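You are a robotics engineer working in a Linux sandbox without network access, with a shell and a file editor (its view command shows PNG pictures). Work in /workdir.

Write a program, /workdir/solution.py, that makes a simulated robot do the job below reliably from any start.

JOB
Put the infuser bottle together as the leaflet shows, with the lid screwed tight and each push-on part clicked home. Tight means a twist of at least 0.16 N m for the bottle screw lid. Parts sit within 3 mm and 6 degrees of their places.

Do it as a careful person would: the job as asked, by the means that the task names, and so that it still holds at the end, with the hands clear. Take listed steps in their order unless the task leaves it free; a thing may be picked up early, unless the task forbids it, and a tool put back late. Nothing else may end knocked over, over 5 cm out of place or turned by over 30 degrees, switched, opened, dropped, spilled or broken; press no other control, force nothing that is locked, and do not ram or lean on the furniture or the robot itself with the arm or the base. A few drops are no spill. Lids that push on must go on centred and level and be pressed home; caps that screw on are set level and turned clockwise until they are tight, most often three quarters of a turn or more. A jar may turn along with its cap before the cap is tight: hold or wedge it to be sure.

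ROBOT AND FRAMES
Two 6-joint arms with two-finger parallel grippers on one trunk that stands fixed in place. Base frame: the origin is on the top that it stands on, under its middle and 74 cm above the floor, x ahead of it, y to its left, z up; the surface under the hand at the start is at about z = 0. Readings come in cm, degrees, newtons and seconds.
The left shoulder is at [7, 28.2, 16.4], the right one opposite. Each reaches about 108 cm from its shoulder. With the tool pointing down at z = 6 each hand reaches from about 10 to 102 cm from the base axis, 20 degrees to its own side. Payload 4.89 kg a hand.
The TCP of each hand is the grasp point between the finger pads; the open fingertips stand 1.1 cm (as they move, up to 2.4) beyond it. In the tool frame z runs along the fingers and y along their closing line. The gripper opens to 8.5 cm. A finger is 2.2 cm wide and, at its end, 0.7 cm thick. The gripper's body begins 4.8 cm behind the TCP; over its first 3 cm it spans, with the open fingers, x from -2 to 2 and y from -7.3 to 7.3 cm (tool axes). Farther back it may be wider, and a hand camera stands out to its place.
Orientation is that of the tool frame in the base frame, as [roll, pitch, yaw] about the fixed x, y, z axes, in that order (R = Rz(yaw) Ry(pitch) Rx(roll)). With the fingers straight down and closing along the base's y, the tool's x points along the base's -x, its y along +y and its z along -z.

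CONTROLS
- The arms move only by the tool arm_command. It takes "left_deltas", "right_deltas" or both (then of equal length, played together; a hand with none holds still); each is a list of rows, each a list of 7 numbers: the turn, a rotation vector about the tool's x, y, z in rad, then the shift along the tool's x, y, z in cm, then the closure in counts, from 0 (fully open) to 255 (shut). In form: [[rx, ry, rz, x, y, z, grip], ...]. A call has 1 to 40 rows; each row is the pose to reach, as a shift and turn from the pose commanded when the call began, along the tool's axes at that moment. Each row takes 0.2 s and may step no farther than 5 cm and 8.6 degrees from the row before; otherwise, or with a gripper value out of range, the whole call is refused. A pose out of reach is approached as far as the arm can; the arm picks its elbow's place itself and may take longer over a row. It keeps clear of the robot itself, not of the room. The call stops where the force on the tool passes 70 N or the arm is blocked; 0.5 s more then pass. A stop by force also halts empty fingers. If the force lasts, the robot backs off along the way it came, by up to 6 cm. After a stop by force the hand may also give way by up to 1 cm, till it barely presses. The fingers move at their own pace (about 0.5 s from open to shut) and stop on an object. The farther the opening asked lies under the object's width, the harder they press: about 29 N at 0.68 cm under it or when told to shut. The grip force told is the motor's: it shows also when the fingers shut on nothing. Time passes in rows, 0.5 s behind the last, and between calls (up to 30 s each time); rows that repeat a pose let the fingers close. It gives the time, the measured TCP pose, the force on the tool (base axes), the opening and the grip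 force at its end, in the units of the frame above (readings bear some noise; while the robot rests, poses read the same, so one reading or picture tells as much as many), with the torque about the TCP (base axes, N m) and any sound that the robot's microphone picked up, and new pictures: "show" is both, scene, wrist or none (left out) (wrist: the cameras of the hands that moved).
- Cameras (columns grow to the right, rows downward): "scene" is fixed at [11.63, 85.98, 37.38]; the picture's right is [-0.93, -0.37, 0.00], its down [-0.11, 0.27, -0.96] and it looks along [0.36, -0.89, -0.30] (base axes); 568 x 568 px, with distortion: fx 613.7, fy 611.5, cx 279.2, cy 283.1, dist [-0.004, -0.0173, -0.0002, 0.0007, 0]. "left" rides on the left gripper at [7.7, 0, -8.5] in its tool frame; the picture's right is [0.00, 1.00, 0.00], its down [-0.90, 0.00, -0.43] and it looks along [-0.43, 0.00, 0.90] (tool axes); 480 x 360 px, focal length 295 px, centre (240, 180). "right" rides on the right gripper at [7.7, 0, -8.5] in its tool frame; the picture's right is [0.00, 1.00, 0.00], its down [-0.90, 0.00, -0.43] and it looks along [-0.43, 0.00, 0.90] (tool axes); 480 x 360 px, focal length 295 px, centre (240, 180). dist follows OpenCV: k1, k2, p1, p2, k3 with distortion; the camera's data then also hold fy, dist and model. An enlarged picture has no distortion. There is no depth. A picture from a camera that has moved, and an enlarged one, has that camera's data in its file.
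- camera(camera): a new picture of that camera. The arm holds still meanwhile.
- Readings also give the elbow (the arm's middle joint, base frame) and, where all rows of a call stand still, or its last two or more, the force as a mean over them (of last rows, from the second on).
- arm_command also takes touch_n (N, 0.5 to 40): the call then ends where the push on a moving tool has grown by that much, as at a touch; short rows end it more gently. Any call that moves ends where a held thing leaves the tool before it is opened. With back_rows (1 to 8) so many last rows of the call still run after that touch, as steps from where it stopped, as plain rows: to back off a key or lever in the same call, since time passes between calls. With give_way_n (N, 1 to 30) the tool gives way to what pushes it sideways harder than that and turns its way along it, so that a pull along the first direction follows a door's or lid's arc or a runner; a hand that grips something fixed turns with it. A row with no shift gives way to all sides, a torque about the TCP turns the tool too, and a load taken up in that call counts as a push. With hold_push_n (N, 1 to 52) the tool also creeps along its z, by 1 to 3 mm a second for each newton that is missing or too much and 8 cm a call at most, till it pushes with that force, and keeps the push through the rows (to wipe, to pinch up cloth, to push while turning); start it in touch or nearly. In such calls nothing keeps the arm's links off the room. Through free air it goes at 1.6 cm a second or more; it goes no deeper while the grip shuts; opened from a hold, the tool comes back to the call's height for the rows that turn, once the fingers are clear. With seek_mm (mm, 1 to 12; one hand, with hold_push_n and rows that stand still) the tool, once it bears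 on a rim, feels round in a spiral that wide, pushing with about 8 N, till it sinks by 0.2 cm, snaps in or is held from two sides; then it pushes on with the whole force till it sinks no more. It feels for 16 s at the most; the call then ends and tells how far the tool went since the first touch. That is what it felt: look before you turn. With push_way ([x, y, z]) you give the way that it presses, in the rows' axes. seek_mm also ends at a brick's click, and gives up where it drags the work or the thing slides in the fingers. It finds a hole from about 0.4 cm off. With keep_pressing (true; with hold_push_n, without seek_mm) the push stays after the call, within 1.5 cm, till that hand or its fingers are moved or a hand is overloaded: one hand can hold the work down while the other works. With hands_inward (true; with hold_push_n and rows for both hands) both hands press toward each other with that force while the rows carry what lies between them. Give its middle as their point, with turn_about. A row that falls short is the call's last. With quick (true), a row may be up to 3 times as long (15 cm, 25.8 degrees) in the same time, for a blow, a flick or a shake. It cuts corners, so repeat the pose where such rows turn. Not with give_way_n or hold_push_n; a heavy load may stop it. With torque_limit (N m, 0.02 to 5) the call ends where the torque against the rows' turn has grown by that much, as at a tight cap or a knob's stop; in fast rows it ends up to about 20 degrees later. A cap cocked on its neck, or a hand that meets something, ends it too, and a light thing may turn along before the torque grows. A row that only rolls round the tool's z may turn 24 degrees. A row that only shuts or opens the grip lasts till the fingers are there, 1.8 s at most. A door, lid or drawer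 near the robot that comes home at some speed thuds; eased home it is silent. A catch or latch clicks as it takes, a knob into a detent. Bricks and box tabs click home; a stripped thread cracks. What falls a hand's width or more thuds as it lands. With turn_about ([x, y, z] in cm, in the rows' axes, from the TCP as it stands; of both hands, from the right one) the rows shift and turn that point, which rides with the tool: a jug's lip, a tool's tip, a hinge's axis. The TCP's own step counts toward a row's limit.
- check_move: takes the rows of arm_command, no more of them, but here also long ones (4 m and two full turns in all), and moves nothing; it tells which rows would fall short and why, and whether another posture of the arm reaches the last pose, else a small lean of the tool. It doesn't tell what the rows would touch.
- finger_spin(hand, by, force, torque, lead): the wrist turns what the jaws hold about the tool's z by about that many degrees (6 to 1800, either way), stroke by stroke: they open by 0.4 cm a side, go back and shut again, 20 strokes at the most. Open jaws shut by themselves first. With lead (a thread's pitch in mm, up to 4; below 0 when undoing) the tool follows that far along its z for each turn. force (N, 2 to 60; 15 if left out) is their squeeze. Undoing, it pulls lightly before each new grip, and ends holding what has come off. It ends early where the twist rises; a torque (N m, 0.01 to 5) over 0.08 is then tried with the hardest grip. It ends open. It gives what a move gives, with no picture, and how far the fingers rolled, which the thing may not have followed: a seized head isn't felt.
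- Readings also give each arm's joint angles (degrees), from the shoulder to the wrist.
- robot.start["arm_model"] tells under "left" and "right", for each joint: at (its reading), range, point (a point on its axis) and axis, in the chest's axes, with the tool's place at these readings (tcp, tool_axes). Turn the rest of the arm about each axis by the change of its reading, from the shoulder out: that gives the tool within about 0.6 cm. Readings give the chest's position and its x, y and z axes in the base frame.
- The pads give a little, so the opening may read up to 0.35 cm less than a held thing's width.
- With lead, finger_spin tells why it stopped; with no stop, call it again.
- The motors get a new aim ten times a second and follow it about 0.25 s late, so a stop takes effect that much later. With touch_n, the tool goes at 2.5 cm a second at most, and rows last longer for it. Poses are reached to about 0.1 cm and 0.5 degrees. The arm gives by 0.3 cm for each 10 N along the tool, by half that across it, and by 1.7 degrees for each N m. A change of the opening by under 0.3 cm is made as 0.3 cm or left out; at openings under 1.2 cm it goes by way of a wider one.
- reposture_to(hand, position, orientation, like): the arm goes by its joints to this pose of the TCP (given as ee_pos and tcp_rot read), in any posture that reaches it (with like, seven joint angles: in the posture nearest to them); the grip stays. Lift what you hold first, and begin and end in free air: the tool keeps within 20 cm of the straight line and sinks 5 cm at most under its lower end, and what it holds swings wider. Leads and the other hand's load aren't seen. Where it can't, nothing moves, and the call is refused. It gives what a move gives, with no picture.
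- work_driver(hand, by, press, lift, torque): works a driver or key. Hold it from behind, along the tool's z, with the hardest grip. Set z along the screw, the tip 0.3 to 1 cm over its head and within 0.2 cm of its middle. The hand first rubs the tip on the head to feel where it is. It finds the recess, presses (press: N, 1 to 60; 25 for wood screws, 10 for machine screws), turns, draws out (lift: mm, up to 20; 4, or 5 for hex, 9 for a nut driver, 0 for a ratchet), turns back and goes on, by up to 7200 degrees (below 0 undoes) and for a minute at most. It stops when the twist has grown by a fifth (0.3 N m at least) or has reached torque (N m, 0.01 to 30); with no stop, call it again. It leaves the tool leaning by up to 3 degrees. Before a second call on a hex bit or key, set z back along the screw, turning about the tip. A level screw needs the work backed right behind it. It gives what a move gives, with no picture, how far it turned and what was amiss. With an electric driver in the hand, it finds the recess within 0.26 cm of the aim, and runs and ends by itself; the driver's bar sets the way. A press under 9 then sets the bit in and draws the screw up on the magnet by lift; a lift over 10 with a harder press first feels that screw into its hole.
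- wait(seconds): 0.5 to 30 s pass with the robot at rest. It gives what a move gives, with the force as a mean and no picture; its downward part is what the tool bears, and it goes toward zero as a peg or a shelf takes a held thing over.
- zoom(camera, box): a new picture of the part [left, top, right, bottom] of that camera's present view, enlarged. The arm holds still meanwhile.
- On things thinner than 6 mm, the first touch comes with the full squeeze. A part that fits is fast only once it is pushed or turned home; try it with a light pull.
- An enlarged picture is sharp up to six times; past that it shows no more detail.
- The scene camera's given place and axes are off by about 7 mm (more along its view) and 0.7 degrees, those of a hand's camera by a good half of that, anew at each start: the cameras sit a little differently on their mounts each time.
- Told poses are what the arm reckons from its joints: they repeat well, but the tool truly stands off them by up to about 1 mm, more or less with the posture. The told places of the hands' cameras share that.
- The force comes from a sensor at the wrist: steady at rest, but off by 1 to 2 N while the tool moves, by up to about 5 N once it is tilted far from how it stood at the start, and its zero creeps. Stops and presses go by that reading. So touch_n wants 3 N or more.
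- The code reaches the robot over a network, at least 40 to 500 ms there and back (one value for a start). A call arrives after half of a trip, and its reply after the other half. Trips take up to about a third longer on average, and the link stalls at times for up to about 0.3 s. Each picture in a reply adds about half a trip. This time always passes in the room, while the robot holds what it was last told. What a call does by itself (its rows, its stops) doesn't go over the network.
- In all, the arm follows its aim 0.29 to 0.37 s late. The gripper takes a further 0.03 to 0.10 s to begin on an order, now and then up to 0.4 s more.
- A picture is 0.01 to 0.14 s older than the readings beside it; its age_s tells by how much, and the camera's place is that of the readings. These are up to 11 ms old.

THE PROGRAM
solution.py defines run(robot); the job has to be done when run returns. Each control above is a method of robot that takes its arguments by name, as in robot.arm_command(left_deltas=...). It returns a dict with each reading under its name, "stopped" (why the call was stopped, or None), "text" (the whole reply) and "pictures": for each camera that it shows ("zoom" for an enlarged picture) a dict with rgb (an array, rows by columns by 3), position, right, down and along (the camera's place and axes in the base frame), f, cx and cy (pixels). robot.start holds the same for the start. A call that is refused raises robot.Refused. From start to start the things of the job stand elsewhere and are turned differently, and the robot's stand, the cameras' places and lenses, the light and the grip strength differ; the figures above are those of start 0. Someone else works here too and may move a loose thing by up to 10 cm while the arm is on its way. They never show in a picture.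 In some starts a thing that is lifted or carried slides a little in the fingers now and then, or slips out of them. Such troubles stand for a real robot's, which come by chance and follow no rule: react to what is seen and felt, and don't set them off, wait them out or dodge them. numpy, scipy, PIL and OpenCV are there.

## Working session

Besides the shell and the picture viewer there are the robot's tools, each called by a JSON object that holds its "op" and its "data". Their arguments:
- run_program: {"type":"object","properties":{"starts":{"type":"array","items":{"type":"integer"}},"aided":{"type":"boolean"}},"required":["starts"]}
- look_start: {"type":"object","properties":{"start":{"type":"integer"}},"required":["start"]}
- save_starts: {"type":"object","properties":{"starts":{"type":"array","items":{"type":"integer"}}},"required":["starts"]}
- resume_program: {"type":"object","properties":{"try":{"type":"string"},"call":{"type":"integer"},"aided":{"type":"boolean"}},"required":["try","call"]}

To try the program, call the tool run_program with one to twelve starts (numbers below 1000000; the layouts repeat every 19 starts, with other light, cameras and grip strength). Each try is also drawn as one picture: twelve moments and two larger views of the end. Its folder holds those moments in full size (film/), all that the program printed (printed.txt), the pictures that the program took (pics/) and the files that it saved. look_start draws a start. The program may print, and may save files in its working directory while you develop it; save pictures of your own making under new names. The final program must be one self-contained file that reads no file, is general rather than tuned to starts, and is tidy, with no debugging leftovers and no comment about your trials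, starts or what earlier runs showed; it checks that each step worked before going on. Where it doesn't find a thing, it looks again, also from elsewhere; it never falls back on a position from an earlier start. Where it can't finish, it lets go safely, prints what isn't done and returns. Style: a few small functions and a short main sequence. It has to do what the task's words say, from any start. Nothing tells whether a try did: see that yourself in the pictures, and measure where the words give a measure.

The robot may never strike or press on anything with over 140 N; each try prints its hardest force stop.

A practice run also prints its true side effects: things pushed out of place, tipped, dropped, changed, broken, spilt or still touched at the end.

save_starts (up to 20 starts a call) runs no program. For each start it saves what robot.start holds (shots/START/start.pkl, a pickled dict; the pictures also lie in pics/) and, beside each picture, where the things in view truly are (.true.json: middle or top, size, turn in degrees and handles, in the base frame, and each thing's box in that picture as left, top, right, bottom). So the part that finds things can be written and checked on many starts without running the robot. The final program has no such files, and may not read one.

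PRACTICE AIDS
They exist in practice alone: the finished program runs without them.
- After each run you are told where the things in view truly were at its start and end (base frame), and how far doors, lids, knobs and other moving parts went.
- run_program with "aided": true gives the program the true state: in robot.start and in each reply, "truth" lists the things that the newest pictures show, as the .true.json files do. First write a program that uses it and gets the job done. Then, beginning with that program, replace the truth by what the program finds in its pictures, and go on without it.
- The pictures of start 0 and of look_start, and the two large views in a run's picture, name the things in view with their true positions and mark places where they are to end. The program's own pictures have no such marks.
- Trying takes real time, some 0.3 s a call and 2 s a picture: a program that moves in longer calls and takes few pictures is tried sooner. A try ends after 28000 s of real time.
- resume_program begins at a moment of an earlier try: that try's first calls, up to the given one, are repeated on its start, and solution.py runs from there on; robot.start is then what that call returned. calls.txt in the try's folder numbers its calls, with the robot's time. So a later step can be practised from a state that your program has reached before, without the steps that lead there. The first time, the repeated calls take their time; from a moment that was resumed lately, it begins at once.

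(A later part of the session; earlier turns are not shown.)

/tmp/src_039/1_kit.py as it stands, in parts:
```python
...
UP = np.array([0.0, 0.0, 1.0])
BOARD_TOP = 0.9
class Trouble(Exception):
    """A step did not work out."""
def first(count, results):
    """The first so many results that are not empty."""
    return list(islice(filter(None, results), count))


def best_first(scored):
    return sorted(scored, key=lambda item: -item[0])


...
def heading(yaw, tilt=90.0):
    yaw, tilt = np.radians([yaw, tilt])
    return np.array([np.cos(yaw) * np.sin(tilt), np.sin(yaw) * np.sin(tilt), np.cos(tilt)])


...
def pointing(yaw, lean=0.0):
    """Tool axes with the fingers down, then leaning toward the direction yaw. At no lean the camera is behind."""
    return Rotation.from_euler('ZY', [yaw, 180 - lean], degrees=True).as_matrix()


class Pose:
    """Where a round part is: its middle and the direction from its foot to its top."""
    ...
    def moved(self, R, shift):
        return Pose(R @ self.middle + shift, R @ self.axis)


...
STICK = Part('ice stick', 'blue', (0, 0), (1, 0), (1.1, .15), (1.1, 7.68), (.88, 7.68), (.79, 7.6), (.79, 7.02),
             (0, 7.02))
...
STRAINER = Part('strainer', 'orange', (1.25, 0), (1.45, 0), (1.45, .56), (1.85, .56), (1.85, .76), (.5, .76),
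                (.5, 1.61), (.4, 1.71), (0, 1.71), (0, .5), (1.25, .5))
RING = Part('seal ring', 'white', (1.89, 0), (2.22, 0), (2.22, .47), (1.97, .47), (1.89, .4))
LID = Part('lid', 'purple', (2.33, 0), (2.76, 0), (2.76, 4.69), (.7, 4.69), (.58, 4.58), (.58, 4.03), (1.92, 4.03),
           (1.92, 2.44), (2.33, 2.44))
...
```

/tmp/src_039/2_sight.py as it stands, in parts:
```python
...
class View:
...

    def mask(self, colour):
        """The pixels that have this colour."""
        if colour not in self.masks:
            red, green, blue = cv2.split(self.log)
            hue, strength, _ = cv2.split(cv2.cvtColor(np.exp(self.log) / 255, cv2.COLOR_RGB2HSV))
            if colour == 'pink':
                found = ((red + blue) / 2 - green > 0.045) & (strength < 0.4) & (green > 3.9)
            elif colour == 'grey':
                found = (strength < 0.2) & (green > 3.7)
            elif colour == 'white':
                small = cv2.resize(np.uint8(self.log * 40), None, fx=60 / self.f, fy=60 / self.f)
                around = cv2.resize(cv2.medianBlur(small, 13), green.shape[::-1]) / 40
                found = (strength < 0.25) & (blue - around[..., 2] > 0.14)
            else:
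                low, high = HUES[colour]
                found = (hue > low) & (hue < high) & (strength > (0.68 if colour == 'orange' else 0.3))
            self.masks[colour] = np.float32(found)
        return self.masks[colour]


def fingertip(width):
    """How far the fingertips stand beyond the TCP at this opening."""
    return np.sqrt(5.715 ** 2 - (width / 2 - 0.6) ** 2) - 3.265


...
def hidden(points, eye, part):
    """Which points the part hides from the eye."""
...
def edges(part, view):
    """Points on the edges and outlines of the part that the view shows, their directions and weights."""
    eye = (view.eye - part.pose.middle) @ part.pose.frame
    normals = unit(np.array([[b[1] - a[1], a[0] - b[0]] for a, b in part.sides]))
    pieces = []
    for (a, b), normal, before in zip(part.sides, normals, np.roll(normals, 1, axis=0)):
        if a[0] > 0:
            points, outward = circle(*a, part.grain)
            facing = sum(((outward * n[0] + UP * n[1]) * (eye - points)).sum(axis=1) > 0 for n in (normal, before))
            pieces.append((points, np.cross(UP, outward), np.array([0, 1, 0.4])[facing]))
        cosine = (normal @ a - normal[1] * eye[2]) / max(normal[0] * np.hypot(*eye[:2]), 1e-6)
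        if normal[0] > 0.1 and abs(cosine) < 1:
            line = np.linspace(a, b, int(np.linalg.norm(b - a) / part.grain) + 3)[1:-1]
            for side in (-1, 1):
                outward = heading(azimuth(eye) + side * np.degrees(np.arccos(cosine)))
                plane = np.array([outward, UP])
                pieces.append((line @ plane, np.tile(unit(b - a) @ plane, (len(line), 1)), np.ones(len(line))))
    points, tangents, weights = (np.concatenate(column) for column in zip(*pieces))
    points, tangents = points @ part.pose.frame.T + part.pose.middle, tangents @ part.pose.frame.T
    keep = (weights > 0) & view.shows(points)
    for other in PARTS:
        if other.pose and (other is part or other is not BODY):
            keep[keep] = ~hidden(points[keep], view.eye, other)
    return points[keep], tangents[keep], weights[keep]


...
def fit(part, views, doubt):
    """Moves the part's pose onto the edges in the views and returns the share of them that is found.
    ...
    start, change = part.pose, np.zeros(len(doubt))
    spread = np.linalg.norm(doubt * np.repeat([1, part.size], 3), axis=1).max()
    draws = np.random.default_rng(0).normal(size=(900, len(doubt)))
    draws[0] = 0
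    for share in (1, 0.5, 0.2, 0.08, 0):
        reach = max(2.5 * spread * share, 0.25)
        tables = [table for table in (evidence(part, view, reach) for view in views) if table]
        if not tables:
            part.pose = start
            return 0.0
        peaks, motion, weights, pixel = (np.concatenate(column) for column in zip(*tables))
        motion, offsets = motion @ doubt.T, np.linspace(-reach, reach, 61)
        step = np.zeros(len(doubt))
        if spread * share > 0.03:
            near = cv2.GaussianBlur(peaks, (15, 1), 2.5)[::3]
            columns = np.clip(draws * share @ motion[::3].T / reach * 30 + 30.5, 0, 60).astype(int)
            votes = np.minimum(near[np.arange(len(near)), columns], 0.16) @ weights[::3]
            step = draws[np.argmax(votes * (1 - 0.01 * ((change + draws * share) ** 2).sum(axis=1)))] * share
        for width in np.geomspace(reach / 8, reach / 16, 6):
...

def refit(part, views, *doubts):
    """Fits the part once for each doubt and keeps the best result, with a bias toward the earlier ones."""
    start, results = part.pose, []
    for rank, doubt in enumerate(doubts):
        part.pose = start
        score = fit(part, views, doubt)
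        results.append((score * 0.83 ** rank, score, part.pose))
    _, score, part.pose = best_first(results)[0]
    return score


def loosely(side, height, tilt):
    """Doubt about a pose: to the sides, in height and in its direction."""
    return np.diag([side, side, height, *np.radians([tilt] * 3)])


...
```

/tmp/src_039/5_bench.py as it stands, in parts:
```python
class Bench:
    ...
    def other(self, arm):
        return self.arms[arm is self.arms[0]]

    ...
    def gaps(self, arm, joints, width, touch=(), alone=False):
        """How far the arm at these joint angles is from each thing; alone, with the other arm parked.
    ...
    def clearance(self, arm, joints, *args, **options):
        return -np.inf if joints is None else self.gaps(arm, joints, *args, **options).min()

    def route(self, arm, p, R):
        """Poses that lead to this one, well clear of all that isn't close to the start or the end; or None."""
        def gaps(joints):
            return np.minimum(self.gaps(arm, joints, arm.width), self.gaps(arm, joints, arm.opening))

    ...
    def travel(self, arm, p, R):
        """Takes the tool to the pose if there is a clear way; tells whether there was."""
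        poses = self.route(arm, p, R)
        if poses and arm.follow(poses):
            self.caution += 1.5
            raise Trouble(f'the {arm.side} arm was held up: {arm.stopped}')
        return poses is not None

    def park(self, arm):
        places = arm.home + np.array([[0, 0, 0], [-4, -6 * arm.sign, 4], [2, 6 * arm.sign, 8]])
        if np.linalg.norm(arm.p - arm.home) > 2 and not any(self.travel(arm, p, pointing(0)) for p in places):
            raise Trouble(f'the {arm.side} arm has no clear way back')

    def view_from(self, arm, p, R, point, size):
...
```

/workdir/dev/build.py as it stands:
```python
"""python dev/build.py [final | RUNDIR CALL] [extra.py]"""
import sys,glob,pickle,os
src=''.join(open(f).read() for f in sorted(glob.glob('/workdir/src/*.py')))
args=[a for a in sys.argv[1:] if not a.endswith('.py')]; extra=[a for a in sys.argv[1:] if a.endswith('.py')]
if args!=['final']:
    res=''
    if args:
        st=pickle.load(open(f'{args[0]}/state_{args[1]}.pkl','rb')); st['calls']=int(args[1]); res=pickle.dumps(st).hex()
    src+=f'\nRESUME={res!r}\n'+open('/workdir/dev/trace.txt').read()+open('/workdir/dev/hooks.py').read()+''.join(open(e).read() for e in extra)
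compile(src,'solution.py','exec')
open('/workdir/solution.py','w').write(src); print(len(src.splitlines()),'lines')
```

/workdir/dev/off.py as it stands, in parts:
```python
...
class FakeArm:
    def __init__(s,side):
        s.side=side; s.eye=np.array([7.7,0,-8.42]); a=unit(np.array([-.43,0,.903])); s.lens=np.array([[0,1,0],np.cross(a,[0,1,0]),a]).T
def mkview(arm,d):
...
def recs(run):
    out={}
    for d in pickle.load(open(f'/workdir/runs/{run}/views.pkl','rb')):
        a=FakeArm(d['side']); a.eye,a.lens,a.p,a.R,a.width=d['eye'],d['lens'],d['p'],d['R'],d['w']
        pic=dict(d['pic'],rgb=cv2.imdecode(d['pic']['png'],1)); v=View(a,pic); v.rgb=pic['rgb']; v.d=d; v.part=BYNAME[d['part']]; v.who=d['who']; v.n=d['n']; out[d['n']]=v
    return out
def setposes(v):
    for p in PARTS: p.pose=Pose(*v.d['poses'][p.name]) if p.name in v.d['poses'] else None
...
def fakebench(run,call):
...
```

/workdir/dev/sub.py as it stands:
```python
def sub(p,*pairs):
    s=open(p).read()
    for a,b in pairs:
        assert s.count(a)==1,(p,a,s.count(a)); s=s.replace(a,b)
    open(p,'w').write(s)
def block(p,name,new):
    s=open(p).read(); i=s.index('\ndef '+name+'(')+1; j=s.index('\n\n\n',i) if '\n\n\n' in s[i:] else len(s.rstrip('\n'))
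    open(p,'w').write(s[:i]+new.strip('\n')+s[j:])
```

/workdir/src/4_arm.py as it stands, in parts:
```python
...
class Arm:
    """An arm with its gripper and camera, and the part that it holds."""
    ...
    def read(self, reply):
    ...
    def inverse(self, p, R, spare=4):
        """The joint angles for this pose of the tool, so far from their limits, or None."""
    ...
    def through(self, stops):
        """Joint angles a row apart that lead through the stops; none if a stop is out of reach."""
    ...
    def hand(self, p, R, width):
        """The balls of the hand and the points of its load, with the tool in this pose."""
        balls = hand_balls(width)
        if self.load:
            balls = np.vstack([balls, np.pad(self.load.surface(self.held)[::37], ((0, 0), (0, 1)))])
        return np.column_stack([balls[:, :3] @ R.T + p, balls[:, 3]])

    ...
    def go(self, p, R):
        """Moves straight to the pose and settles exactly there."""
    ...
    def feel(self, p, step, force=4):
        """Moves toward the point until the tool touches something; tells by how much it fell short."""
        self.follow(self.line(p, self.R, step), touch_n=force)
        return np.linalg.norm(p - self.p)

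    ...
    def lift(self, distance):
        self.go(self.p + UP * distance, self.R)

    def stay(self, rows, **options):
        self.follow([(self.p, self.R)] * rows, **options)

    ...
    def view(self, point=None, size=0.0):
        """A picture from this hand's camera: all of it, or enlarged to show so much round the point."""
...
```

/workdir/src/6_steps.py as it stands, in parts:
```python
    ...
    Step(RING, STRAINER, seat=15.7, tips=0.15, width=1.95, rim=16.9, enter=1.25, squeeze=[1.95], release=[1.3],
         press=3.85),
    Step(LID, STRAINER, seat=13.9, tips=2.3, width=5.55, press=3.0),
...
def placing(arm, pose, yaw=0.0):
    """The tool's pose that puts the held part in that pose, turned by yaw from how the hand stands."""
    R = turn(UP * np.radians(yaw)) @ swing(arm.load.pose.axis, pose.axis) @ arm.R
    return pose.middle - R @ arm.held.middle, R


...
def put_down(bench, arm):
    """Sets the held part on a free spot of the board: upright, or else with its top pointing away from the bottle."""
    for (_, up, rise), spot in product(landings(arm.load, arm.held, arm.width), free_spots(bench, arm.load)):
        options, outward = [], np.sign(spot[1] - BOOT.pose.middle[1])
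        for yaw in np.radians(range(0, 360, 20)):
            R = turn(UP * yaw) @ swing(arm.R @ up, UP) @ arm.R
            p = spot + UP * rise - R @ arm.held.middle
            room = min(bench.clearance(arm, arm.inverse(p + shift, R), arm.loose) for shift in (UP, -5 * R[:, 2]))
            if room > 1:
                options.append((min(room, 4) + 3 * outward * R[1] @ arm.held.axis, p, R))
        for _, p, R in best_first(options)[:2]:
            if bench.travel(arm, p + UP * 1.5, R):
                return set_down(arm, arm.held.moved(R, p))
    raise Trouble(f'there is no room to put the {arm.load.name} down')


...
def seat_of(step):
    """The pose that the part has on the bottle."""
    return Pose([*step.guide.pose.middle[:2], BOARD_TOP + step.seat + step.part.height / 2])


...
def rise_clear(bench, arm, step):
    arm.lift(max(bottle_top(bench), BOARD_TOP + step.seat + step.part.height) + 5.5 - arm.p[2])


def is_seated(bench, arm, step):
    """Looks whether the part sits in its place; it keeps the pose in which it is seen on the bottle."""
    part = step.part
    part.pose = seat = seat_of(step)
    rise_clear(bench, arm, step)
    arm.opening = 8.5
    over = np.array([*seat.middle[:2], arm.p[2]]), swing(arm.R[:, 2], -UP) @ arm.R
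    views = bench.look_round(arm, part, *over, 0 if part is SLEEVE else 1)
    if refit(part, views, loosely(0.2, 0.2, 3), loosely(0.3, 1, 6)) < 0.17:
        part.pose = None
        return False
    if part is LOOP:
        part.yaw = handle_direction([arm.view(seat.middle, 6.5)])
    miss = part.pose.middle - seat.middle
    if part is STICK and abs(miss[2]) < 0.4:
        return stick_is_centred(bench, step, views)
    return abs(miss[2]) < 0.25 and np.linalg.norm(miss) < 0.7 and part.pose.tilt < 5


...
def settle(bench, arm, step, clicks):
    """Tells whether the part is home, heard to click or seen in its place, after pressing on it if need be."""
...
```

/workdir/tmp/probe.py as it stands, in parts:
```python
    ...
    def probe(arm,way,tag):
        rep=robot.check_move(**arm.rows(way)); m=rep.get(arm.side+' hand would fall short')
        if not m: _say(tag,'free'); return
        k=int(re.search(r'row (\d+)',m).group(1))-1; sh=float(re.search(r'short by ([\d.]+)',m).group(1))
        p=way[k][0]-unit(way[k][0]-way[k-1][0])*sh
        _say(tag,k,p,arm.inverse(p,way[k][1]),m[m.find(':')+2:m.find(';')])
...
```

View /workdir/tmp/a.png

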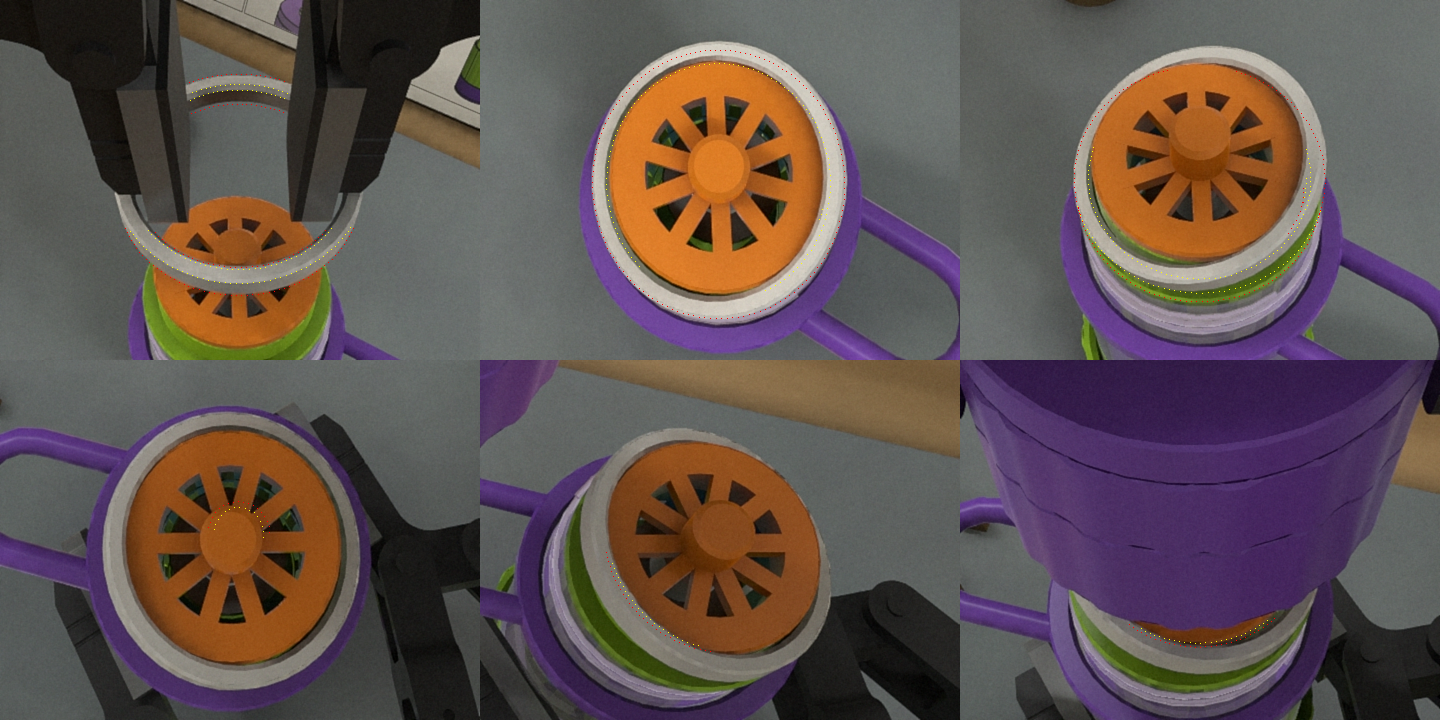

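```bash
cd /workdir; cat > tmp/a.py <<'E'
exec(open('/workdir/dev/off.py').read())
import os,re
for d in sorted(glob.glob('/workdir/runs/041_start*'))+['039_start67','039_start59']:
    run=os.path.basename(d); R=recs(run)
    vs=[v for v in R.values() if v.who=='is_seated' and v.part is RING][:2]
    setposes(vs[0]); seat=RING.pose; out=[]; t=time.time()
    s=refit(RING,vs,loosely(0.2,0.2,3),loosely(0.3,1,6)); out.append('%.2f %s %.1f'%(s,RING.pose.middle-seat.middle,RING.pose.tilt))
    res=[]
    for az in range(0,360,90):
        RING.pose=Pose(seat.middle+UP*0.6,heading(az,8)); s=fit(RING,vs,loosely(0.1,0.2,4)); res.append((s,RING.pose))
    s,p=best_first(res)[0]; out.append('%.2f %s %.1f'%(s,p.middle-seat.middle,p.tilt))
    RING.pose=Pose(seat.middle+UP*0.6); s=fit(RING,vs,loosely(0.1,0.2,6)); p=RING.pose; out.append('%.2f %s %.1f'%(s,p.middle-seat.middle,p.tilt))
    RING.pose=seat; s=fit(RING,vs,loosely(0.08,0.5,6)); p=RING.pose; out.append('%.2f %s %.1f'%(s,p.middle-seat.middle,p.tilt))
    print(run,' | '.join(out),'%.1fs'%(time.time()-t))
E
python tmp/a.py; sed -n 538,560p runs/041_start70/calls.txt | tr '\n' ';'; grep -n "check:\|'grip': 8.5" runs/041_start70/log.txt | tail -4 | cut -c1-200
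```

```text
041_start69 0.61 [-0.03  0.04  0.06] 0.2 | 0.56 [-0.03  0.03  0.09] 1.4 | 0.57 [-0.03  0.03  0.11] 1.7 | 0.61 [-0.03  0.04  0.06] 0.3 1.3s
041_start70 0.35 [0.09 0.05 0.17] 1.4 | 0.58 [0.   0.04 0.58] 14.8 | 0.61 [0.   0.04 0.58] 15.1 | 0.35 [0.05 0.03 0.3 ] 3.5 1.3s
041_start71 0.66 [ 0.07 -0.03  0.01] 0.3 | 0.61 [ 0.07 -0.03  0.05] 1.8 | 0.62 [ 0.06 -0.03  0.05] 0.3 | 0.65 [ 0.07 -0.03  0.01] 0.4 1.2s
041_start72 0.60 [-0.01 -0.05  0.09] 1.1 | 0.58 [-0.01 -0.05  0.14] 3.5 | 0.58 [-0.01 -0.05  0.12] 1.5 | 0.60 [-0.01 -0.05  0.1 ] 1.3 1.2s
041_start73 0.72 [-0.05 -0.01  0.06] 0.1 | 0.66 [-0.05 -0.02  0.1 ] 2.3 | 0.71 [-0.05 -0.01  0.08] 0.6 | 0.72 [-0.05 -0.01  0.06] 0.1 1.2s
041_start74 0.65 [ 0.02 -0.07 -0.02] 1.3 | 0.53 [ 0.02 -0.07  0.05] 3.0 | 0.62 [ 0.02 -0.07  0.  ] 1.5 | 0.64 [ 0.02 -0.07 -0.02] 1.5 1.1s
041_start75 0.53 [-0.01 -0.06  0.07] 1.1 | 0.51 [-0.02 -0.06  0.14] 6.4 | 0.50 [-0.02 -0.06  0.12] 1.7 | 0.54 [-0.01 -0.06  0.08] 2.0 0.9s
041_start77 0.57 [-0.11  0.03  0.08] 0.9 | 0.55 [-0.11  0.03  0.13] 2.9 | 0.58 [-0.11  0.03  0.12] 1.9 | 0.58 [-0.11  0.03  0.09] 1.4 1.3s
041_start78 0.51 [ 0.01 -0.02  0.09] 1.2 | 0.49 [ 0.   -0.03  0.15] 4.4 | 0.52 [ 0.   -0.02  0.13] 2.5 | 0.52 [ 0.01 -0.02  0.1 ] 2.1 0.9s
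041_start80 0.59 [-0.03 -0.    0.05] 0.4 | 0.48 [-0.03 -0.01  0.17] 7.1 | 0.57 [-0.03 -0.    0.08] 0.5 | 0.59 [-0.03 -0.    0.05] 0.4 1.2s
041_start82 0.61 [-0.   -0.02 -0.01] 0.6 | 0.59 [-0.   -0.03  0.02] 1.7 | 0.58 [-0.   -0.03  0.05] 2.3 | 0.61 [-0.   -0.03 -0.01] 0.9 0.9s
041_start83 0.61 [ 0.02  0.04 -0.  ] 1.2 | 0.56 [0.01 0.04 0.07] 7.6 | 0.60 [0.01 0.04 0.02] 1.5 | 0.61 [ 0.02  0.04 -0.  ] 1.5 0.9s
039_start67 0.45 [ 0.04 -0.05  0.04] 0.2 | 0.39 [-0.02 -0.12  0.34] 7.7 | 0.40 [-0.02 -0.11  0.31] 3.1 | 0.45 [ 0.04 -0.05  0.05] 1.2 1.2s
039_start59 0.53 [0.01 0.01 0.  ] 2.0 | 0.47 [-0.01  0.01  0.08] 5.0 | 0.52 [0.   0.01 0.05] 3.1 | 0.53 [0.01 0.01 0.  ] 2.4 1.3s
538 698.2 s check_move;539 699.5 s arm_command;540 699.6 s zoom;541 702.1 s arm_command;542 703.6 s arm_command;543 705.1 s arm_command;544 706.6 s arm_command;545 707.6 s arm_command;546 708.7 s arm_command;547 710.5 s check_move;548 719.1 s arm_command;549 722.6 s arm_command;550 722.7 s zoom;551 724.0 s arm_command;552 725.1 s arm_command;553 728.2 s arm_command;554 730.0 s arm_command;555 731.3 s arm_command;556 732.8 s arm_command;557 734.2 s arm_command;2:[18 17s]   r {'grip': 8.5, 'gf': 0.0} p [ 43.96 -42.05  29.95] tip 28.83 w 8.52 F [0.5, 0.0, -0.3] Mz 0.03 j6 -20.8  
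82:[198 292s]     l {'grip': 8.5, 'gf': 0.1} p [29.26 -5.31 10.38] tip 9.26 w 8.52 F [-1.5, 0.4, -0.5] Mz 0.14 j6 59.3  
88:[211 309s]    check: row 14, 15 (row 14: the arm would meet t ... (row 14: the arm would meet the other arm; short by 2.9 cm and 0.0 degrees; no clear posture reaches the last 
280:[543 705s]    l {'grip': 8.5, 'gf': 0.1} p [28.55 -6.17 10.46] tip 9.34 w 8.52 F [-1.2, 0.5, -1.0] Mz 0.14 j6 14.4  
```

```bash
cd /workdir; ls runs/041_start70/state*; cat > tmp/a.py <<'E'
exec(open('/workdir/dev/off.py').read())
b=fakebench('041_start70',505); L,Rr=b.arms
V=recs('041_start70'); v=V[91]
L.R=pointing(45,-84); L.p=np.array([28.55,-6.17,10.46])-8*L.R[:,2]; L.joints=L.inverse(L.p,L.R); L.width=L.opening=8.5
Rr.R=v.R; Rr.p=np.array([31.23,15,11.35]); Rr.joints=Rr.inverse(Rr.p,Rr.R); Rr.width=Rr.opening=6.7
LID.pose=Pose([31.23,15,3.25])
print(L.joints,Rr.joints)
for a in b.arms:
    print(a.side, b.gaps(a,a.joints,a.width))
    for p in a.home + np.array([[0, 0, 0], [-4, -6 * a.sign, 4], [2, 6 * a.sign, 8]]):
        print(b.route(a,p,pointing(0)) is not None)
a=Rr
last=a.inverse(a.home,pointing(0)); 
for h in (0,12,17,22,27,33):
    ends=[(a.p,a.R),(a.home,pointing(0))]
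    raised=[(q + UP * max(0, h - (a.hand(q, S, 6.7) @ [0, 0, 1, -1]).min()), S) for q, S in ends]
    path=a.through([a.joints,*[a.inverse(*x,-1) for x in raised],last])
    G=np.array([b.gaps(a,j,6.7) for j in path]); print(h,G.min(0)[[0,-1,-2]],G.argmin(0)[0],len(path))
E
python tmp/a.py
```

```text
runs/041_start70/state_108.pkl
runs/041_start70/state_149.pkl
runs/041_start70/state_208.pkl
runs/041_start70/state_261.pkl
runs/041_start70/state_309.pkl
runs/041_start70/state_363.pkl
runs/041_start70/state_423.pkl
runs/041_start70/state_459.pkl
runs/041_start70/state_505.pkl
runs/041_start70/state_70.pkl
[ 14.51  31.11 107.01  59.81  31.02  10.05] [ 53.75  23.4   97.23 121.27  90.11 138.55]
left [ 2.93  8.83  5.51  5.7   5.63  5.82  6.96  7.66  7.83  7.24  6.25 33.88 17.58  3.13  0.23  2.91]
False
False
False
right [ 2.93 18.06 13.31 16.87 13.76 13.25 14.82 14.05 12.48 13.23  4.08  8.67 30.94 14.93 16.99  2.91]
False
False
False
0 [-2.75  2.91  8.94] 3 28
12 [-1.2   2.91  9.86] 5 30
17 [-0.25  2.91 11.58] 6 31
22 [ 0.28  2.91 13.16] 3 33
27 [-0.84  2.91 13.85] 4 34
33 [-0.94  2.91 13.86] 4 39
```

```bash
cd /workdir; for s in 78 82; do grep -v "check:\|fit approach\|cand\|'grip': 8.5" runs/041_start$s/log.txt | cut -c1-170 | awk '/approach strainer/{f=1} /approach seal/{f=0} f' | head -62; echo; done
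```

```text
[623 968s]  > approach strainer
[625 968s]   = plan_grasp strainer [27.51 -7.99  2.53] tilt 0.3 -> ('right', (60, 0, 0.66), 'w 0.99')
[631 974s]  > pick strainer right
[635 980s]     r {'touch_n': 4} p [27.51 -8.01  5.25] tip 2.82 w 2.2 F [0.5, -0.1, 0.1] Mz 0.0 j6 -21.7  
[637 983s]     r {'grip': 0.0, 'gf': 27.8} p [27.51 -8.01  5.24] tip 2.79 w 0.99 F [0.6, 0.1, 1.0] Mz 0.0 j6 -21.8  
[638 985s]  > carry_over strainer right
[647 992s]   fit locate_bottle basket [114, 115, 116] score 0.47 moved [-0.02 -0.03  0.06] [23.46  3.97 12.71] tilt 0.0
[647 992s]   fit locate_bottle basket [114, 115, 116] score 0.46 moved [-0.02 -0.03  0.05] [23.46  3.97 12.7 ] tilt 0.0
[647 992s]   fit locate_bottle basket [114, 115, 116] score 0.50 moved [0.   0.   0.05] [23.46  3.97 12.75] tilt 0.0
[648 992s]    fit check_load strainer [117] score 0.42 moved [0.02 0.09 0.2 ] [23.5   4.11 20.75] tilt 0.8
[648 992s]    fit check_load strainer [117] score 0.38 moved [0.   0.04 0.33] [23.49  4.05 20.87] tilt 0.8
[648 992s]    fit check_load strainer [117] score 0.47 moved [0.03 0.15 0.1 ] [23.51  4.17 20.64] tilt 1.5
[648 992s]   = check_load strainer [23.5   4.11 20.75] tilt 0.8 -> 
[649 994s]  > lower strainer right
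[651 998s]     r {'touch_n': 4} p [23.47  3.94 20.7 ] tip 18.25 w 0.99 F [0.6, 0.3, 1.5] Mz 0.01 j6 -21.6 stopped in row 10 (right hand): the force on the tool change 
[656 1005s]     r {'touch_n': 4} p [23.55  3.96 20.69] tip 18.24 w 0.99 F [-0.3, -0.4, 1.3] Mz 0.0 j6 -21.7 stopped in row 9 (right hand): the force on the tool changed 
[662 1014s]     r {'touch_n': 4} p [23.42  4.01 20.71] tip 18.26 w 0.99 F [0.2, -0.2, 0.9] Mz 0.0 j6 -21.6 stopped in row 9 (right hand): the force on the tool changed 
[667 1022s]     r {'touch_n': 4} p [23.38  3.93 20.7 ] tip 18.25 w 0.99 F [0.7, 0.1, 1.6] Mz -0.01 j6 -21.6 stopped in row 10 (right hand): the force on the tool change 
[670 1026s]     r {'touch_n': 4} p [23.41  3.8  21.  ] tip 18.55 w 0.99 F [0.4, 0.1, 0.4] Mz -0.01 j6 -21.7 stopped in row 7 (right hand): the force on the tool changed 
[675 1034s]     r {'touch_n': 4} p [23.64  4.   20.72] tip 18.27 w 0.99 F [0.1, -0.2, 1.7] Mz 0.0 j6 -21.8 stopped in row 11 (right hand): the force on the tool change 
[680 1041s]     r {'touch_n': 4} p [23.5   4.07 20.72] tip 18.27 w 0.99 F [-0.1, -0.3, 2.0] Mz 0.0 j6 -21.6 stopped in row 10 (right hand): the force on the tool change 
[685 1048s]     r {'touch_n': 4} p [23.29  4.03 21.04] tip 18.59 w 0.99 F [0.8, 0.0, 0.5] Mz 0.0 j6 -21.4 stopped in row 7 (right hand): the force on the tool changed 
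[690 1056s]     r {'touch_n': 4} p [23.26  3.85 21.03] tip 18.58 w 0.99 F [0.6, -0.2, 0.7] Mz 0.0 j6 -21.5 stopped in row 9 (right hand): the force on the tool changed 
[695 1063s]     r {'touch_n': 4} p [23.44  3.75 21.03] tip 18.58 w 0.99 F [-0.2, 0.3, 0.6] Mz 0.0 j6 -21.7 stopped in row 9 (right hand): the force on the tool changed 
[698 1068s]     r {'touch_n': 4} p [23.62  3.83 21.  ] tip 18.55 w 0.99 F [0.0, -0.3, 0.3] Mz 0.01 j6 -22.1 stopped in row 9 (right hand): the force on the tool changed 
[702 1073s]  ! lower the strainer does not go in
[702 1073s] ! mount the strainer does not go in
[702 1073s] > recover strainer
[702 1073s]  > put_down strainer right
[705 1080s]    fit check_load strainer [118] score 0.57 moved [-0.03  0.07 -0.18] [30.63 22.36  3.23] tilt 0.7
[705 1080s]    fit check_load strainer [118] score 0.54 moved [-0.01  0.05 -0.24] [30.64 22.33  3.18] tilt 0.8
[705 1080s]    fit check_load strainer [118] score 0.58 moved [-0.03  0.08 -0.19] [30.63 22.37  3.22] tilt 1.7
[705 1080s]   = check_load strainer [30.65 22.28  3.41] tilt 0.4 -> 
[709 1087s]     r {'touch_n': 4} p [30.48 22.31  4.47] tip 2.02 w 0.99 F [0.2, -0.2, 1.0] Mz -0.01 j6 122.7 stopped in row 10 (right hand): the force on the tool change 
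[710 1089s]     r {'grip': 0.9, 'gf': 0.6} p [30.49 22.31  4.48] tip 2.03 w 0.99 F [0.5, 0.1, 0.5] Mz 0.0 j6 122.7  
[711 1090s]     r {'grip': 1.3, 'gf': 0.0} p [30.49 22.31  4.48] tip 2.03 w 1.27 F [0.3, 0.0, 0.7] Mz 0.0 j6 122.8  
[712 1092s]     r {'grip': 2.2, 'gf': 0.0} p [30.48 22.31  4.47] tip 2.04 w 2.2 F [0.5, -0.1, 0.2] Mz 0.0 j6 122.8  
[746 1129s]  > search strainer
[752 1146s]   = identify strainer [30.5  22.38  1.71] tilt 0.3 -> True
[758 1162s]   = identify strainer [30.46 22.35  1.8 ] tilt 0.7 -> True
[758 1162s]  > approach strainer
[760 1162s]   = plan_grasp strainer [30.46 22.35  1.8 ] tilt 0.7 -> ('left', (15, 0, 0.66), 'w 0.99')
[766 1171s]  > pick strainer left
[769 1175s]     l {'touch_n': 4} p [30.46 22.25  4.39] tip 1.96 w 2.24 F [-0.9, 0.1, 0.5] Mz -0.01 j6 28.7  
[773 1180s]     l {'grip': 0.0, 'gf': 27.7} p [30.4  22.33  4.47] tip 2.02 w 0.99 F [-0.9, 0.4, 0.1] Mz -0.02 j6 28.8  
[776 1184s]  > carry_over strainer left
[785 1192s]   fit locate_bottle basket [133, 134, 135] score 0.44 moved [ 0.03 -0.02  0.03] [23.49  3.95 12.68] tilt 0.0
[785 1192s]   fit locate_bottle basket [133, 134, 135] score 0.44 moved [ 0.03 -0.02  0.03] [23.49  3.95 12.68] tilt 0.0
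[785 1192s]   fit locate_bottle basket [133, 134, 135] score 0.46 moved [0.   0.   0.04] [23.49  3.95 12.71] tilt 0.0
[786 1192s]    fit check_load strainer [136] score 0.48 moved [-0.    0.02 -0.02] [23.43  4.05 20.54] tilt 0.7
[786 1192s]    fit check_load strainer [136] score 0.48 moved [ 0.    0.01 -0.03] [23.43  4.04 20.54] tilt 0.6
[786 1192s]    fit check_load strainer [136] score 0.48 moved [-0.01  0.01 -0.01] [23.42  4.04 20.55] tilt 0.8
[786 1192s]   = check_load strainer [23.43  4.03 20.57] tilt 0.3 -> 
[789 1196s]  > lower strainer left
[792 1202s]     l {'touch_n': 4} p [23.48  3.99 20.71] tip 18.26 w 0.99 F [-1.4, 0.4, 1.2] Mz -0.01 j6 31.8 stopped in row 11 (left hand): the force on the tool changed 
[793 1204s]    l {'hold_push_n': 14} p [23.48  3.96 20.67] tip 18.22 w 0.99 F [-1.2, 0.3, 12.9] Mz -0.01 j6 31.9  
[794 1207s]    l {'hold_push_n': 22} p [23.56  3.9  20.49] tip 18.04 w 0.99 F [-1.3, 0.7, 22.4] Mz 0.0 j6 31.8  snap
[795 1209s]    l {'grip': 1.8, 'gf': 0.0} p [23.55  3.91 20.53] tip 18.09 w 1.83 F [-1.1, 0.6, 0.8] Mz -0.02 j6 31.9  
[798 1213s] = mount strainer [23.63  3.85 17.8 ] tilt 0.6 -> True

[429 710s]  > approach strainer
[431 710s]   = plan_grasp strainer [32.55 -8.    2.44] tilt 0.9 -> ('right', (60, 0, 0.66), 'w 0.99')
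[437 719s]  > pick strainer right
[439 723s]     r {'touch_n': 4} p [32.47 -7.96  5.16] tip 2.73 w 2.2 F [-0.3, -0.3, -0.3] Mz -0.01 j6 -26.1  
[441 726s]     r {'grip': 0.0, 'gf': 30.9} p [32.46 -7.97  5.16] tip 2.71 w 1.0 F [-0.7, -0.5, 0.1] Mz -0.01 j6 -26.3  
[442 728s]  > carry_over strainer right
[451 737s]   fit locate_bottle basket [78, 79, 80] score 0.40 moved [-0.   -0.09  0.  ] [28.72  3.85 12.65] tilt 0.0
[451 737s]   fit locate_bottle basket [78, 79, 80] score 0.40 moved [ 0.01 -0.1   0.  ] [28.73  3.85 12.65] tilt 0.0
[451 737s]   fit locate_bottle basket [78, 79, 80] score 0.40 moved [0. 0. 0.] [28.72  3.85 12.65] tilt 0.0
[452 737s]    fit check_load strainer [81] score 0.38 moved [-0.03  0.    0.  ] [28.67  4.02 20.54] tilt 0.4
[452 737s]    fit check_load strainer [81] score 0.42 moved [-0.02  0.03 -0.23] [28.68  4.04 20.31] tilt 0.3
[452 737s]    fit check_load strainer [81] score 0.46 moved [ 0.    0.14 -0.04] [28.7   4.15 20.5 ] tilt 2.9
[452 737s]   = check_load strainer [28.69  4.02 20.54] tilt 0.2 -> 
[453 741s]  > lower strainer right
[455 745s]     r {'touch_n': 4} p [28.73  3.91 20.86] tip 18.41 w 0.96 F [-0.3, -0.6, 0.6] Mz 0.0 j6 -27.0 stopped in row 12 (right hand): the force on the tool change 
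[462 757s]     r {'touch_n': 4} p [28.72  3.89 20.88] tip 18.43 w 0.96 F [-0.1, -0.6, 0.5] Mz 0.0 j6 -27.0 stopped in row 9 (right hand): the force on the tool changed 
[469 769s]     r {'touch_n': 4} p [28.72  3.94 20.86] tip 18.41 w 0.96 F [-0.4, -0.6, 0.5] Mz 0.02 j6 -27.0 stopped in row 10 (right hand): the force on the tool change 
[474 777s]     r {'touch_n': 4} p [28.72  3.88 20.85] tip 18.40 w 0.96 F [-0.1, -0.3, 0.7] Mz -0.01 j6 -27.0 stopped in row 10 (right hand): the force on the tool change 
[481 789s]     r {'touch_n': 4} p [28.72  3.77 20.85] tip 18.40 w 0.96 F [-0.5, -0.2, 0.4] Mz -0.01 j6 -27.1 stopped in row 10 (right hand): the force on the tool change 
[486 797s]     r {'touch_n': 4} p [28.88  3.98 21.22] tip 18.77 w 0.96 F [-0.8, -0.8, 0.6] Mz -0.01 j6 -27.1 stopped in row 7 (right hand): the force on the tool changed 
[490 804s]     r {'touch_n': 4} p [28.72  4.05 21.21] tip 18.76 w 0.96 F [-0.5, -0.7, 0.5] Mz 0.0 j6 -26.8 stopped in row 10 (right hand): the force on the tool change 
[495 813s]     r {'touch_n': 4} p [28.55  3.98 21.21] tip 18.76 w 0.96 F [-0.3, -0.4, 0.6] Mz 0.01 j6 -26.8 stopped in row 10 (right hand): the force on the tool change 
[502 825s]     r {'touch_n': 4} p [28.61  3.86 20.87] tip 18.42 w 0.96 F [-0.4, -0.3, 1.1] Mz 0.0 j6 -26.9 stopped in row 12 (right hand): the force on the tool change 
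[509 836s]     r {'touch_n': 4} p [28.77  3.65 21.19] tip 18.74 w 0.96 F [-0.3, -0.4, 0.4] Mz 0.0 j6 -27.2 stopped in row 7 (right hand): the force on the tool changed 
[516 848s]     r {'touch_n': 4} p [28.89  3.78 21.21] tip 18.76 w 0.96 F [-0.4, -0.5, 0.8] Mz -0.01 j6 -27.2 stopped in row 9 (right hand): the force on the tool changed 
[522 856s]  ! lower the strainer does not go in
[522 856s] ! mount the strainer does not go in
[522 856s] > recover strainer
[522 856s]  > put_down strainer right
[524 862s]     r {} p [30.04 22.57 20.32] tip 17.90 w 0.0 F [0.1, -0.4, -0.1] Mz 0.0 j6 -137.1 stopped in row 22 (right hand): the held thing left the tool thud
[524 862s]  ! put_down the strainer slipped out of the fingers
[524 862s] ! recover the strainer slipped out of the fingers
[524 862s] > recover strainer
[556 906s]  > search strainer
[562 941s]   = identify strainer [30.1  22.14  1.79] tilt 0.4 -> True
[569 962s]   = identify strainer [30.12 22.12  1.67] tilt 0.2 -> True
[569 962s]  > approach strainer
[571 962s]   = plan_grasp strainer [30.12 22.12  1.67] tilt 0.2 -> ('left', (315, 0, 0.66), 'w 0.99')
[577 972s]  > pick strainer left
[581 979s]     l {'touch_n': 4} p [30.07 22.07  4.49] tip 2.06 w 2.2 F [0.0, -0.1, -0.4] Mz 0.05 j6 -30.6  
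[585 985s]     l {'grip': 0.0, 'gf': 31.0} p [30.1  22.13  4.38] tip 1.93 w 1.0 F [0.2, -0.1, 0.1] Mz 0.02 j6 -30.7  
[588 990s]  > carry_over strainer left
[597 999s]   fit locate_bottle basket [96, 97, 98] score 0.40 moved [-0.06  0.    0.  ] [28.67  3.86 12.65] tilt 0.0
[597 999s]   fit locate_bottle basket [96, 97, 98] score 0.42 moved [-0.05  0.01  0.02] [28.67  3.86 12.67] tilt 0.0
[597 999s]   fit locate_bottle basket [96, 97, 98] score 0.40 moved [-0. -0.  0.] [28.67  3.86 12.66] tilt 0.0
[598 999s]    fit check_load strainer [99] score 0.58 moved [-0.02  0.01  0.02] [28.76  3.87 20.51] tilt 0.4
[598 999s]    fit check_load strainer [99] score 0.58 moved [-0.02  0.02  0.02] [28.76  3.87 20.51] tilt 0.4
[598 999s]    fit check_load strainer [99] score 0.58 moved [-0.02  0.03  0.04] [28.76  3.89 20.54] tilt 0.3
[598 999s]   = check_load strainer [28.78  3.86 20.49] tilt 0.2 -> 
[601 1005s]  > lower strainer left
[603 1010s]     l {'touch_n': 4} p [28.62  3.8  20.6 ] tip 18.15 w 1.0 F [0.0, -0.4, 0.7] Mz 0.05 j6 -33.2 stopped in row 12 (left hand): the force on the tool changed 
[604 1013s]    l {'hold_push_n': 14} p [28.69  3.75 20.45] tip 18.00 w 1.0 F [0.0, 0.1, 14.5] Mz 0.04 j6 -33.2  snap
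[605 1016s]    l {'grip': 1.8, 'gf': 0.1} p [28.68  3.75 20.48] tip 18.04 w 1.84 F [0.0, 0.0, -0.2] Mz 0.03 j6 -33.2  
[608 1020s] = mount strainer [28.72  3.72 17.77] tilt 0.1 -> True
```

```bash
cd /workdir; cp -r src /tmp/src_041; python - <<'E'
import sys; sys.path.insert(0,'dev')
from sub import sub, block
sub('src/2_sight.py',
("""    def mask(self, colour):
""","""    def hides(self, points, part):
        \"\"\"Which points lie behind the part; if it is held, it has moved with the hand since.\"\"\"
        eye = self.eye
        if part is self.arm.load:
            points, eye = ((x - self.p) @ self.R @ self.arm.R.T + self.arm.p for x in (points, eye))
        return hidden(points, eye, part)

    def mask(self, colour):
"""),
("~hidden(points[keep], view.eye, other)","~view.hides(points[keep], other)"),
("""def refit(part, views, *doubts):
    \"\"\"Fits the part once for each doubt and keeps the best result, with a bias toward the earlier ones.\"\"\"
""","""def refit(part, views, *doubts, rise=0.0):
    \"\"\"Fits the part once for each doubt, each time from so much higher, and keeps the best, earlier ones first.\"\"\"
"""),
("""        part.pose = start
        score = fit(part, views, doubt)
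""","""        part.pose = start.moved(np.eye(3), UP * rise * rank)
        score = fit(part, views, doubt)
"""))
sub('src/5_bench.py',
("""        places = arm.home + np.array([[0, 0, 0], [-4, -6 * arm.sign, 4], [2, 6 * arm.sign, 8]])
        if np.linalg.norm(arm.p - arm.home) > 2 and not any(self.travel(arm, p, pointing(0)) for p in places):
            raise Trouble(f'the {arm.side} arm has no clear way back')
""","""        \"\"\"Takes the arm to its own side; if it is hemmed in, by way of steps to where there is more room.\"\"\"
        places = arm.home + np.array([[0, 0, 0], [-4, -6 * arm.sign, 4], [2, 6 * arm.sign, 8]])
        for _ in range(4):
            if np.linalg.norm(arm.p - arm.home) < 2 or any(self.travel(arm, p, pointing(0)) for p in places):
                return
            steps = arm.p + self.random.uniform([-12, -12, 0], [12, 12, 16], (60, 3))
            roomiest = best_first((self.clearance(arm, arm.inverse(p, arm.R), arm.width), p) for p in steps)
            any(self.travel(arm, p, arm.R) for _, p in roomiest[:15])
        raise Trouble(f'the {arm.side} arm has no clear way back')
"""))
sub('src/6_steps.py',
("press=3.85)","press=4.05)"),
("loosely(0.2, 0.2, 3), loosely(0.3, 1, 6)) < 0.17","loosely(0.2, 0.2, 3), loosely(0.1, 0.2, 6), loosely(0.3, 1, 6), rise=0.6) < 0.17"),
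("""pointing away from the bottle.\"\"\"
""","""pointing away from the bottle.\"\"\"
    bench.park(bench.other(arm))
"""))
block('src/6_steps.py','lower','''def probe(arm, step, target, R):
    """Feels the held part down toward this place of the tool; tells how far above it the tool ends."""
    arm.go(np.array([*target[:2], max(arm.p[2], min(arm.p[2], target[2] + 1) + 0.9)]), R)
    arm.feel(target - UP * (0 if step.part is STICK else 0.15), 0.15)
    if step.part is LID and arm.p[2] > target[2] + 0.32:
        arm.stay(8, hold_push_n=6, seek_mm=3)
    return arm.p[2] - target[2]
''') if 0 else None
block('src/6_steps.py','lower','''def sinks_in(arm, step, target, R, tolerance):
    """Feels the held part down till the tool is at the target; if it catches higher up, lifts it off again."""
    arm.go(np.array([*target[:2], arm.p[2]]), R)
    arm.feel(target - UP * (0 if step.part is STICK else 0.15), 0.15)
    if step.part is LID and arm.p[2] > target[2] + tolerance:
        arm.stay(8, hold_push_n=6, seek_mm=3)
    if arm.p[2] > target[2] + tolerance:
        arm.lift(0.9)
        return False
    if step.rim:
        arm.go(np.array([*target[:2], arm.p[2] + 0.03]), R)
    return True


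def lower(arm, step):
    """Lowers the held part into its place; if it catches, tries a little aside, and last where it went deepest."""
    start, R, tried = arm.p, arm.R, []
    end = placing(arm, seat_of(step))[0] + UP * (0.8 if step.part is LID else 0)
    if step.rim:
        end[2] = BOARD_TOP + step.rim + fingertip(arm.width)
    for distance, yaw in [(0, 0), *product([0.08], range(0, 360, 90)), *product([0.16], range(30, 390, 60))]:
        if sinks_in(arm, step, end + distance * heading(yaw), R, 0.32):
            return
        tried.append((-arm.p[2], end + distance * heading(yaw)))
    if not sinks_in(arm, step, best_first(tried)[0][1], R, 0.5):
        arm.go(start + UP, R)
        raise Trouble(f'the {step.part.name} does not go in')
''')
E
python dev/build.py; python dev/lint.py
cat > tmp/a.py <<'E'
exec(open('/workdir/dev/off.py').read())
for seed in range(5):
    b=fakebench('041_start70',505); L,Rr=b.arms; b.random=np.random.default_rng(seed)
    v=recs('041_start70')[91]
    L.R=pointing(45,-84); L.p=np.array([28.55,-6.17,10.46])-8*L.R[:,2]; L.joints=L.inverse(L.p,L.R); L.width=L.opening=8.5
    Rr.R=v.R; Rr.p=np.array([31.23,15,11.35]); Rr.joints=Rr.inverse(Rr.p,Rr.R); Rr.width=Rr.opening=6.7
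    LID.pose=Pose([31.23,15,3.25])
    def follow(a,poses,**k):
        a.p,a.R=poses[-1]; a.joints=a.inverse(a.p,a.R,0); print('  ',a.side,a.p,len(poses))
    Arm.follow=follow
    t=time.time()
    for a in (Rr,L) if seed<3 else (L,Rr):
        try: b.park(a)
        except Trouble as e: print(e)
    print(seed,time.time()-t)
E
python tmp/a.py
```

```text
1683 lines
unused globals set()
unused attrs set()
1554 lines
   right [26.42 13.14 11.8 ] 3
   right [28.3   5.8  20.22] 6
   right [ 44 -42  30] 29
   left [44 42 30] 21
0 3.901951313018799
   right [25.88  6.86 26.87] 8
   right [ 44 -42  30] 28
   left [44 42 30] 21
1 2.159540891647339
   right [23.74  4.32 15.75] 10
   right [ 44 -42  30] 31
   left [44 42 30] 21
2 2.1559717655181885
   left [40.54 -0.66 23.84] 7
   left [44 42 30] 18
   right [ 44 -42  30] 30
3 1.24981689453125
   left [38.83 -4.8  23.38] 7
   left [44 42 30] 18
   right [ 44 -42  30] 30
4 1.1988320350646973
```

```bash
cd /workdir; sed -i 's/s.side=side; s.eye/s.load=None; s.side=side; s.eye/' dev/off.py; cat > tmp/x1.py <<'E'

_complete0 = complete
def complete(bench, step):
    if step.part is RING:
        arm = bench.arms[1]; arm.opening = 1.3
        STRAINER.pose = Pose([28.65, -6.02, 17.85])
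        print('settle', settle(bench, arm, step, arm.clicks))
        rise_clear(bench, arm, step)
        RING.pose = seat_of(step); bench.bottle.append(RING)
    else:
        _complete0(bench, step)
        raise Trouble('test over')
E
python dev/build.py runs/041_start70 459 tmp/x1.py
```

```text
1695 lines
```

{"op": "resume_program", "data": {"try": "041_start70", "call": 493, "aided": true}}

```text
start 70: the program ran to its end; ended at 811 s after 88 calls; force stops 0; side effects: none; picture: runs/042_start70/film.png
truly, at the start (base frame, cm): grip sleeve middle [27.8, 2.5, 3.4], turned 88.0 degrees; infuser basket middle [40.0, 29.3, 5.8], turned -73.0 degrees; ice stick middle [37.2, -13.7, 4.8], turned -24.0 degrees; seal ring middle [24.0, -18.0, 2.0], turned -90.0 degrees; bottle body middle [43.6, -12.6, 3.5], turned 124.0 degrees; ice stick stopper middle [43.2, -30.5, 1.9], turned 124.0 degrees; strainer middle [32.5, -18.0, 2.6], turned -90.0 degrees; bottle screw lid middle [43.7, -22.9, 3.3], turned -32.0 degrees; drinking spout middle [15.7, -31.5, 1.4], turned -82.0 degrees; spout cap middle [37.4, -21.8, 2.1], turned -90.0 degrees; bottle leaflet middle [59.8, -6.0, 13.3], turned -90.0 degrees; purple stock tumbler middle [63.0, -52.5, 4.5], turned 90.0 degrees; red stock tumbler middle [62.5, -61.0, 4.5], turned 90.0 degrees; bottle work board middle [32.5, -6.0, 1.1], turned -90.0 degrees; bottle boot middle [28.5, -6.0, 2.1], turned -90.0 degrees; yellow stock tumbler middle [63.5, 40.5, 4.5], turned 90.0 degrees
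truly, at the end (base frame, cm): grip sleeve middle [28.6, -6.0, 5.8], turned 85.0 degrees; carry loop middle [28.7, -7.5, 14.4], turned -90.0 degrees; infuser basket middle [28.7, -6.0, 12.7], turned -118.0 degrees; ice stick middle [28.7, -6.1, 12.1], turned -16.0 degrees; seal ring middle [28.7, -6.0, 16.9], turned -73.0 degrees; bottle body middle [28.6, -6.0, 8.8], turned 67.0 degrees; strainer middle [28.7, -6.0, 17.9], turned -75.0 degrees; bottle screw lid middle [28.6, -6.0, 17.2], turned 170.0 degrees; drinking spout middle [15.7, -31.5, 1.4], turned -82.0 degrees; spout cap middle [37.4, -21.8, 2.1], turned -90.0 degrees; blue stock tumbler middle [53.5, 47.5, 4.5], turned 90.0 degrees; green stock tumbler middle [62.0, 49.0, 4.5], turned 90.0 degrees; yellow stock tumbler middle [63.5, 40.5, 4.5], turned 90.0 degrees; purple stock tumbler middle [63.0, -52.5, 4.5], turned 90.0 degrees; red stock tumbler middle [62.5, -61.0, 4.5], turned 90.0 degrees; bottle leaflet middle [59.8, -6.0, 13.3], turned -90.0 degrees
settle True
test over; not fitted: spout, cap
```

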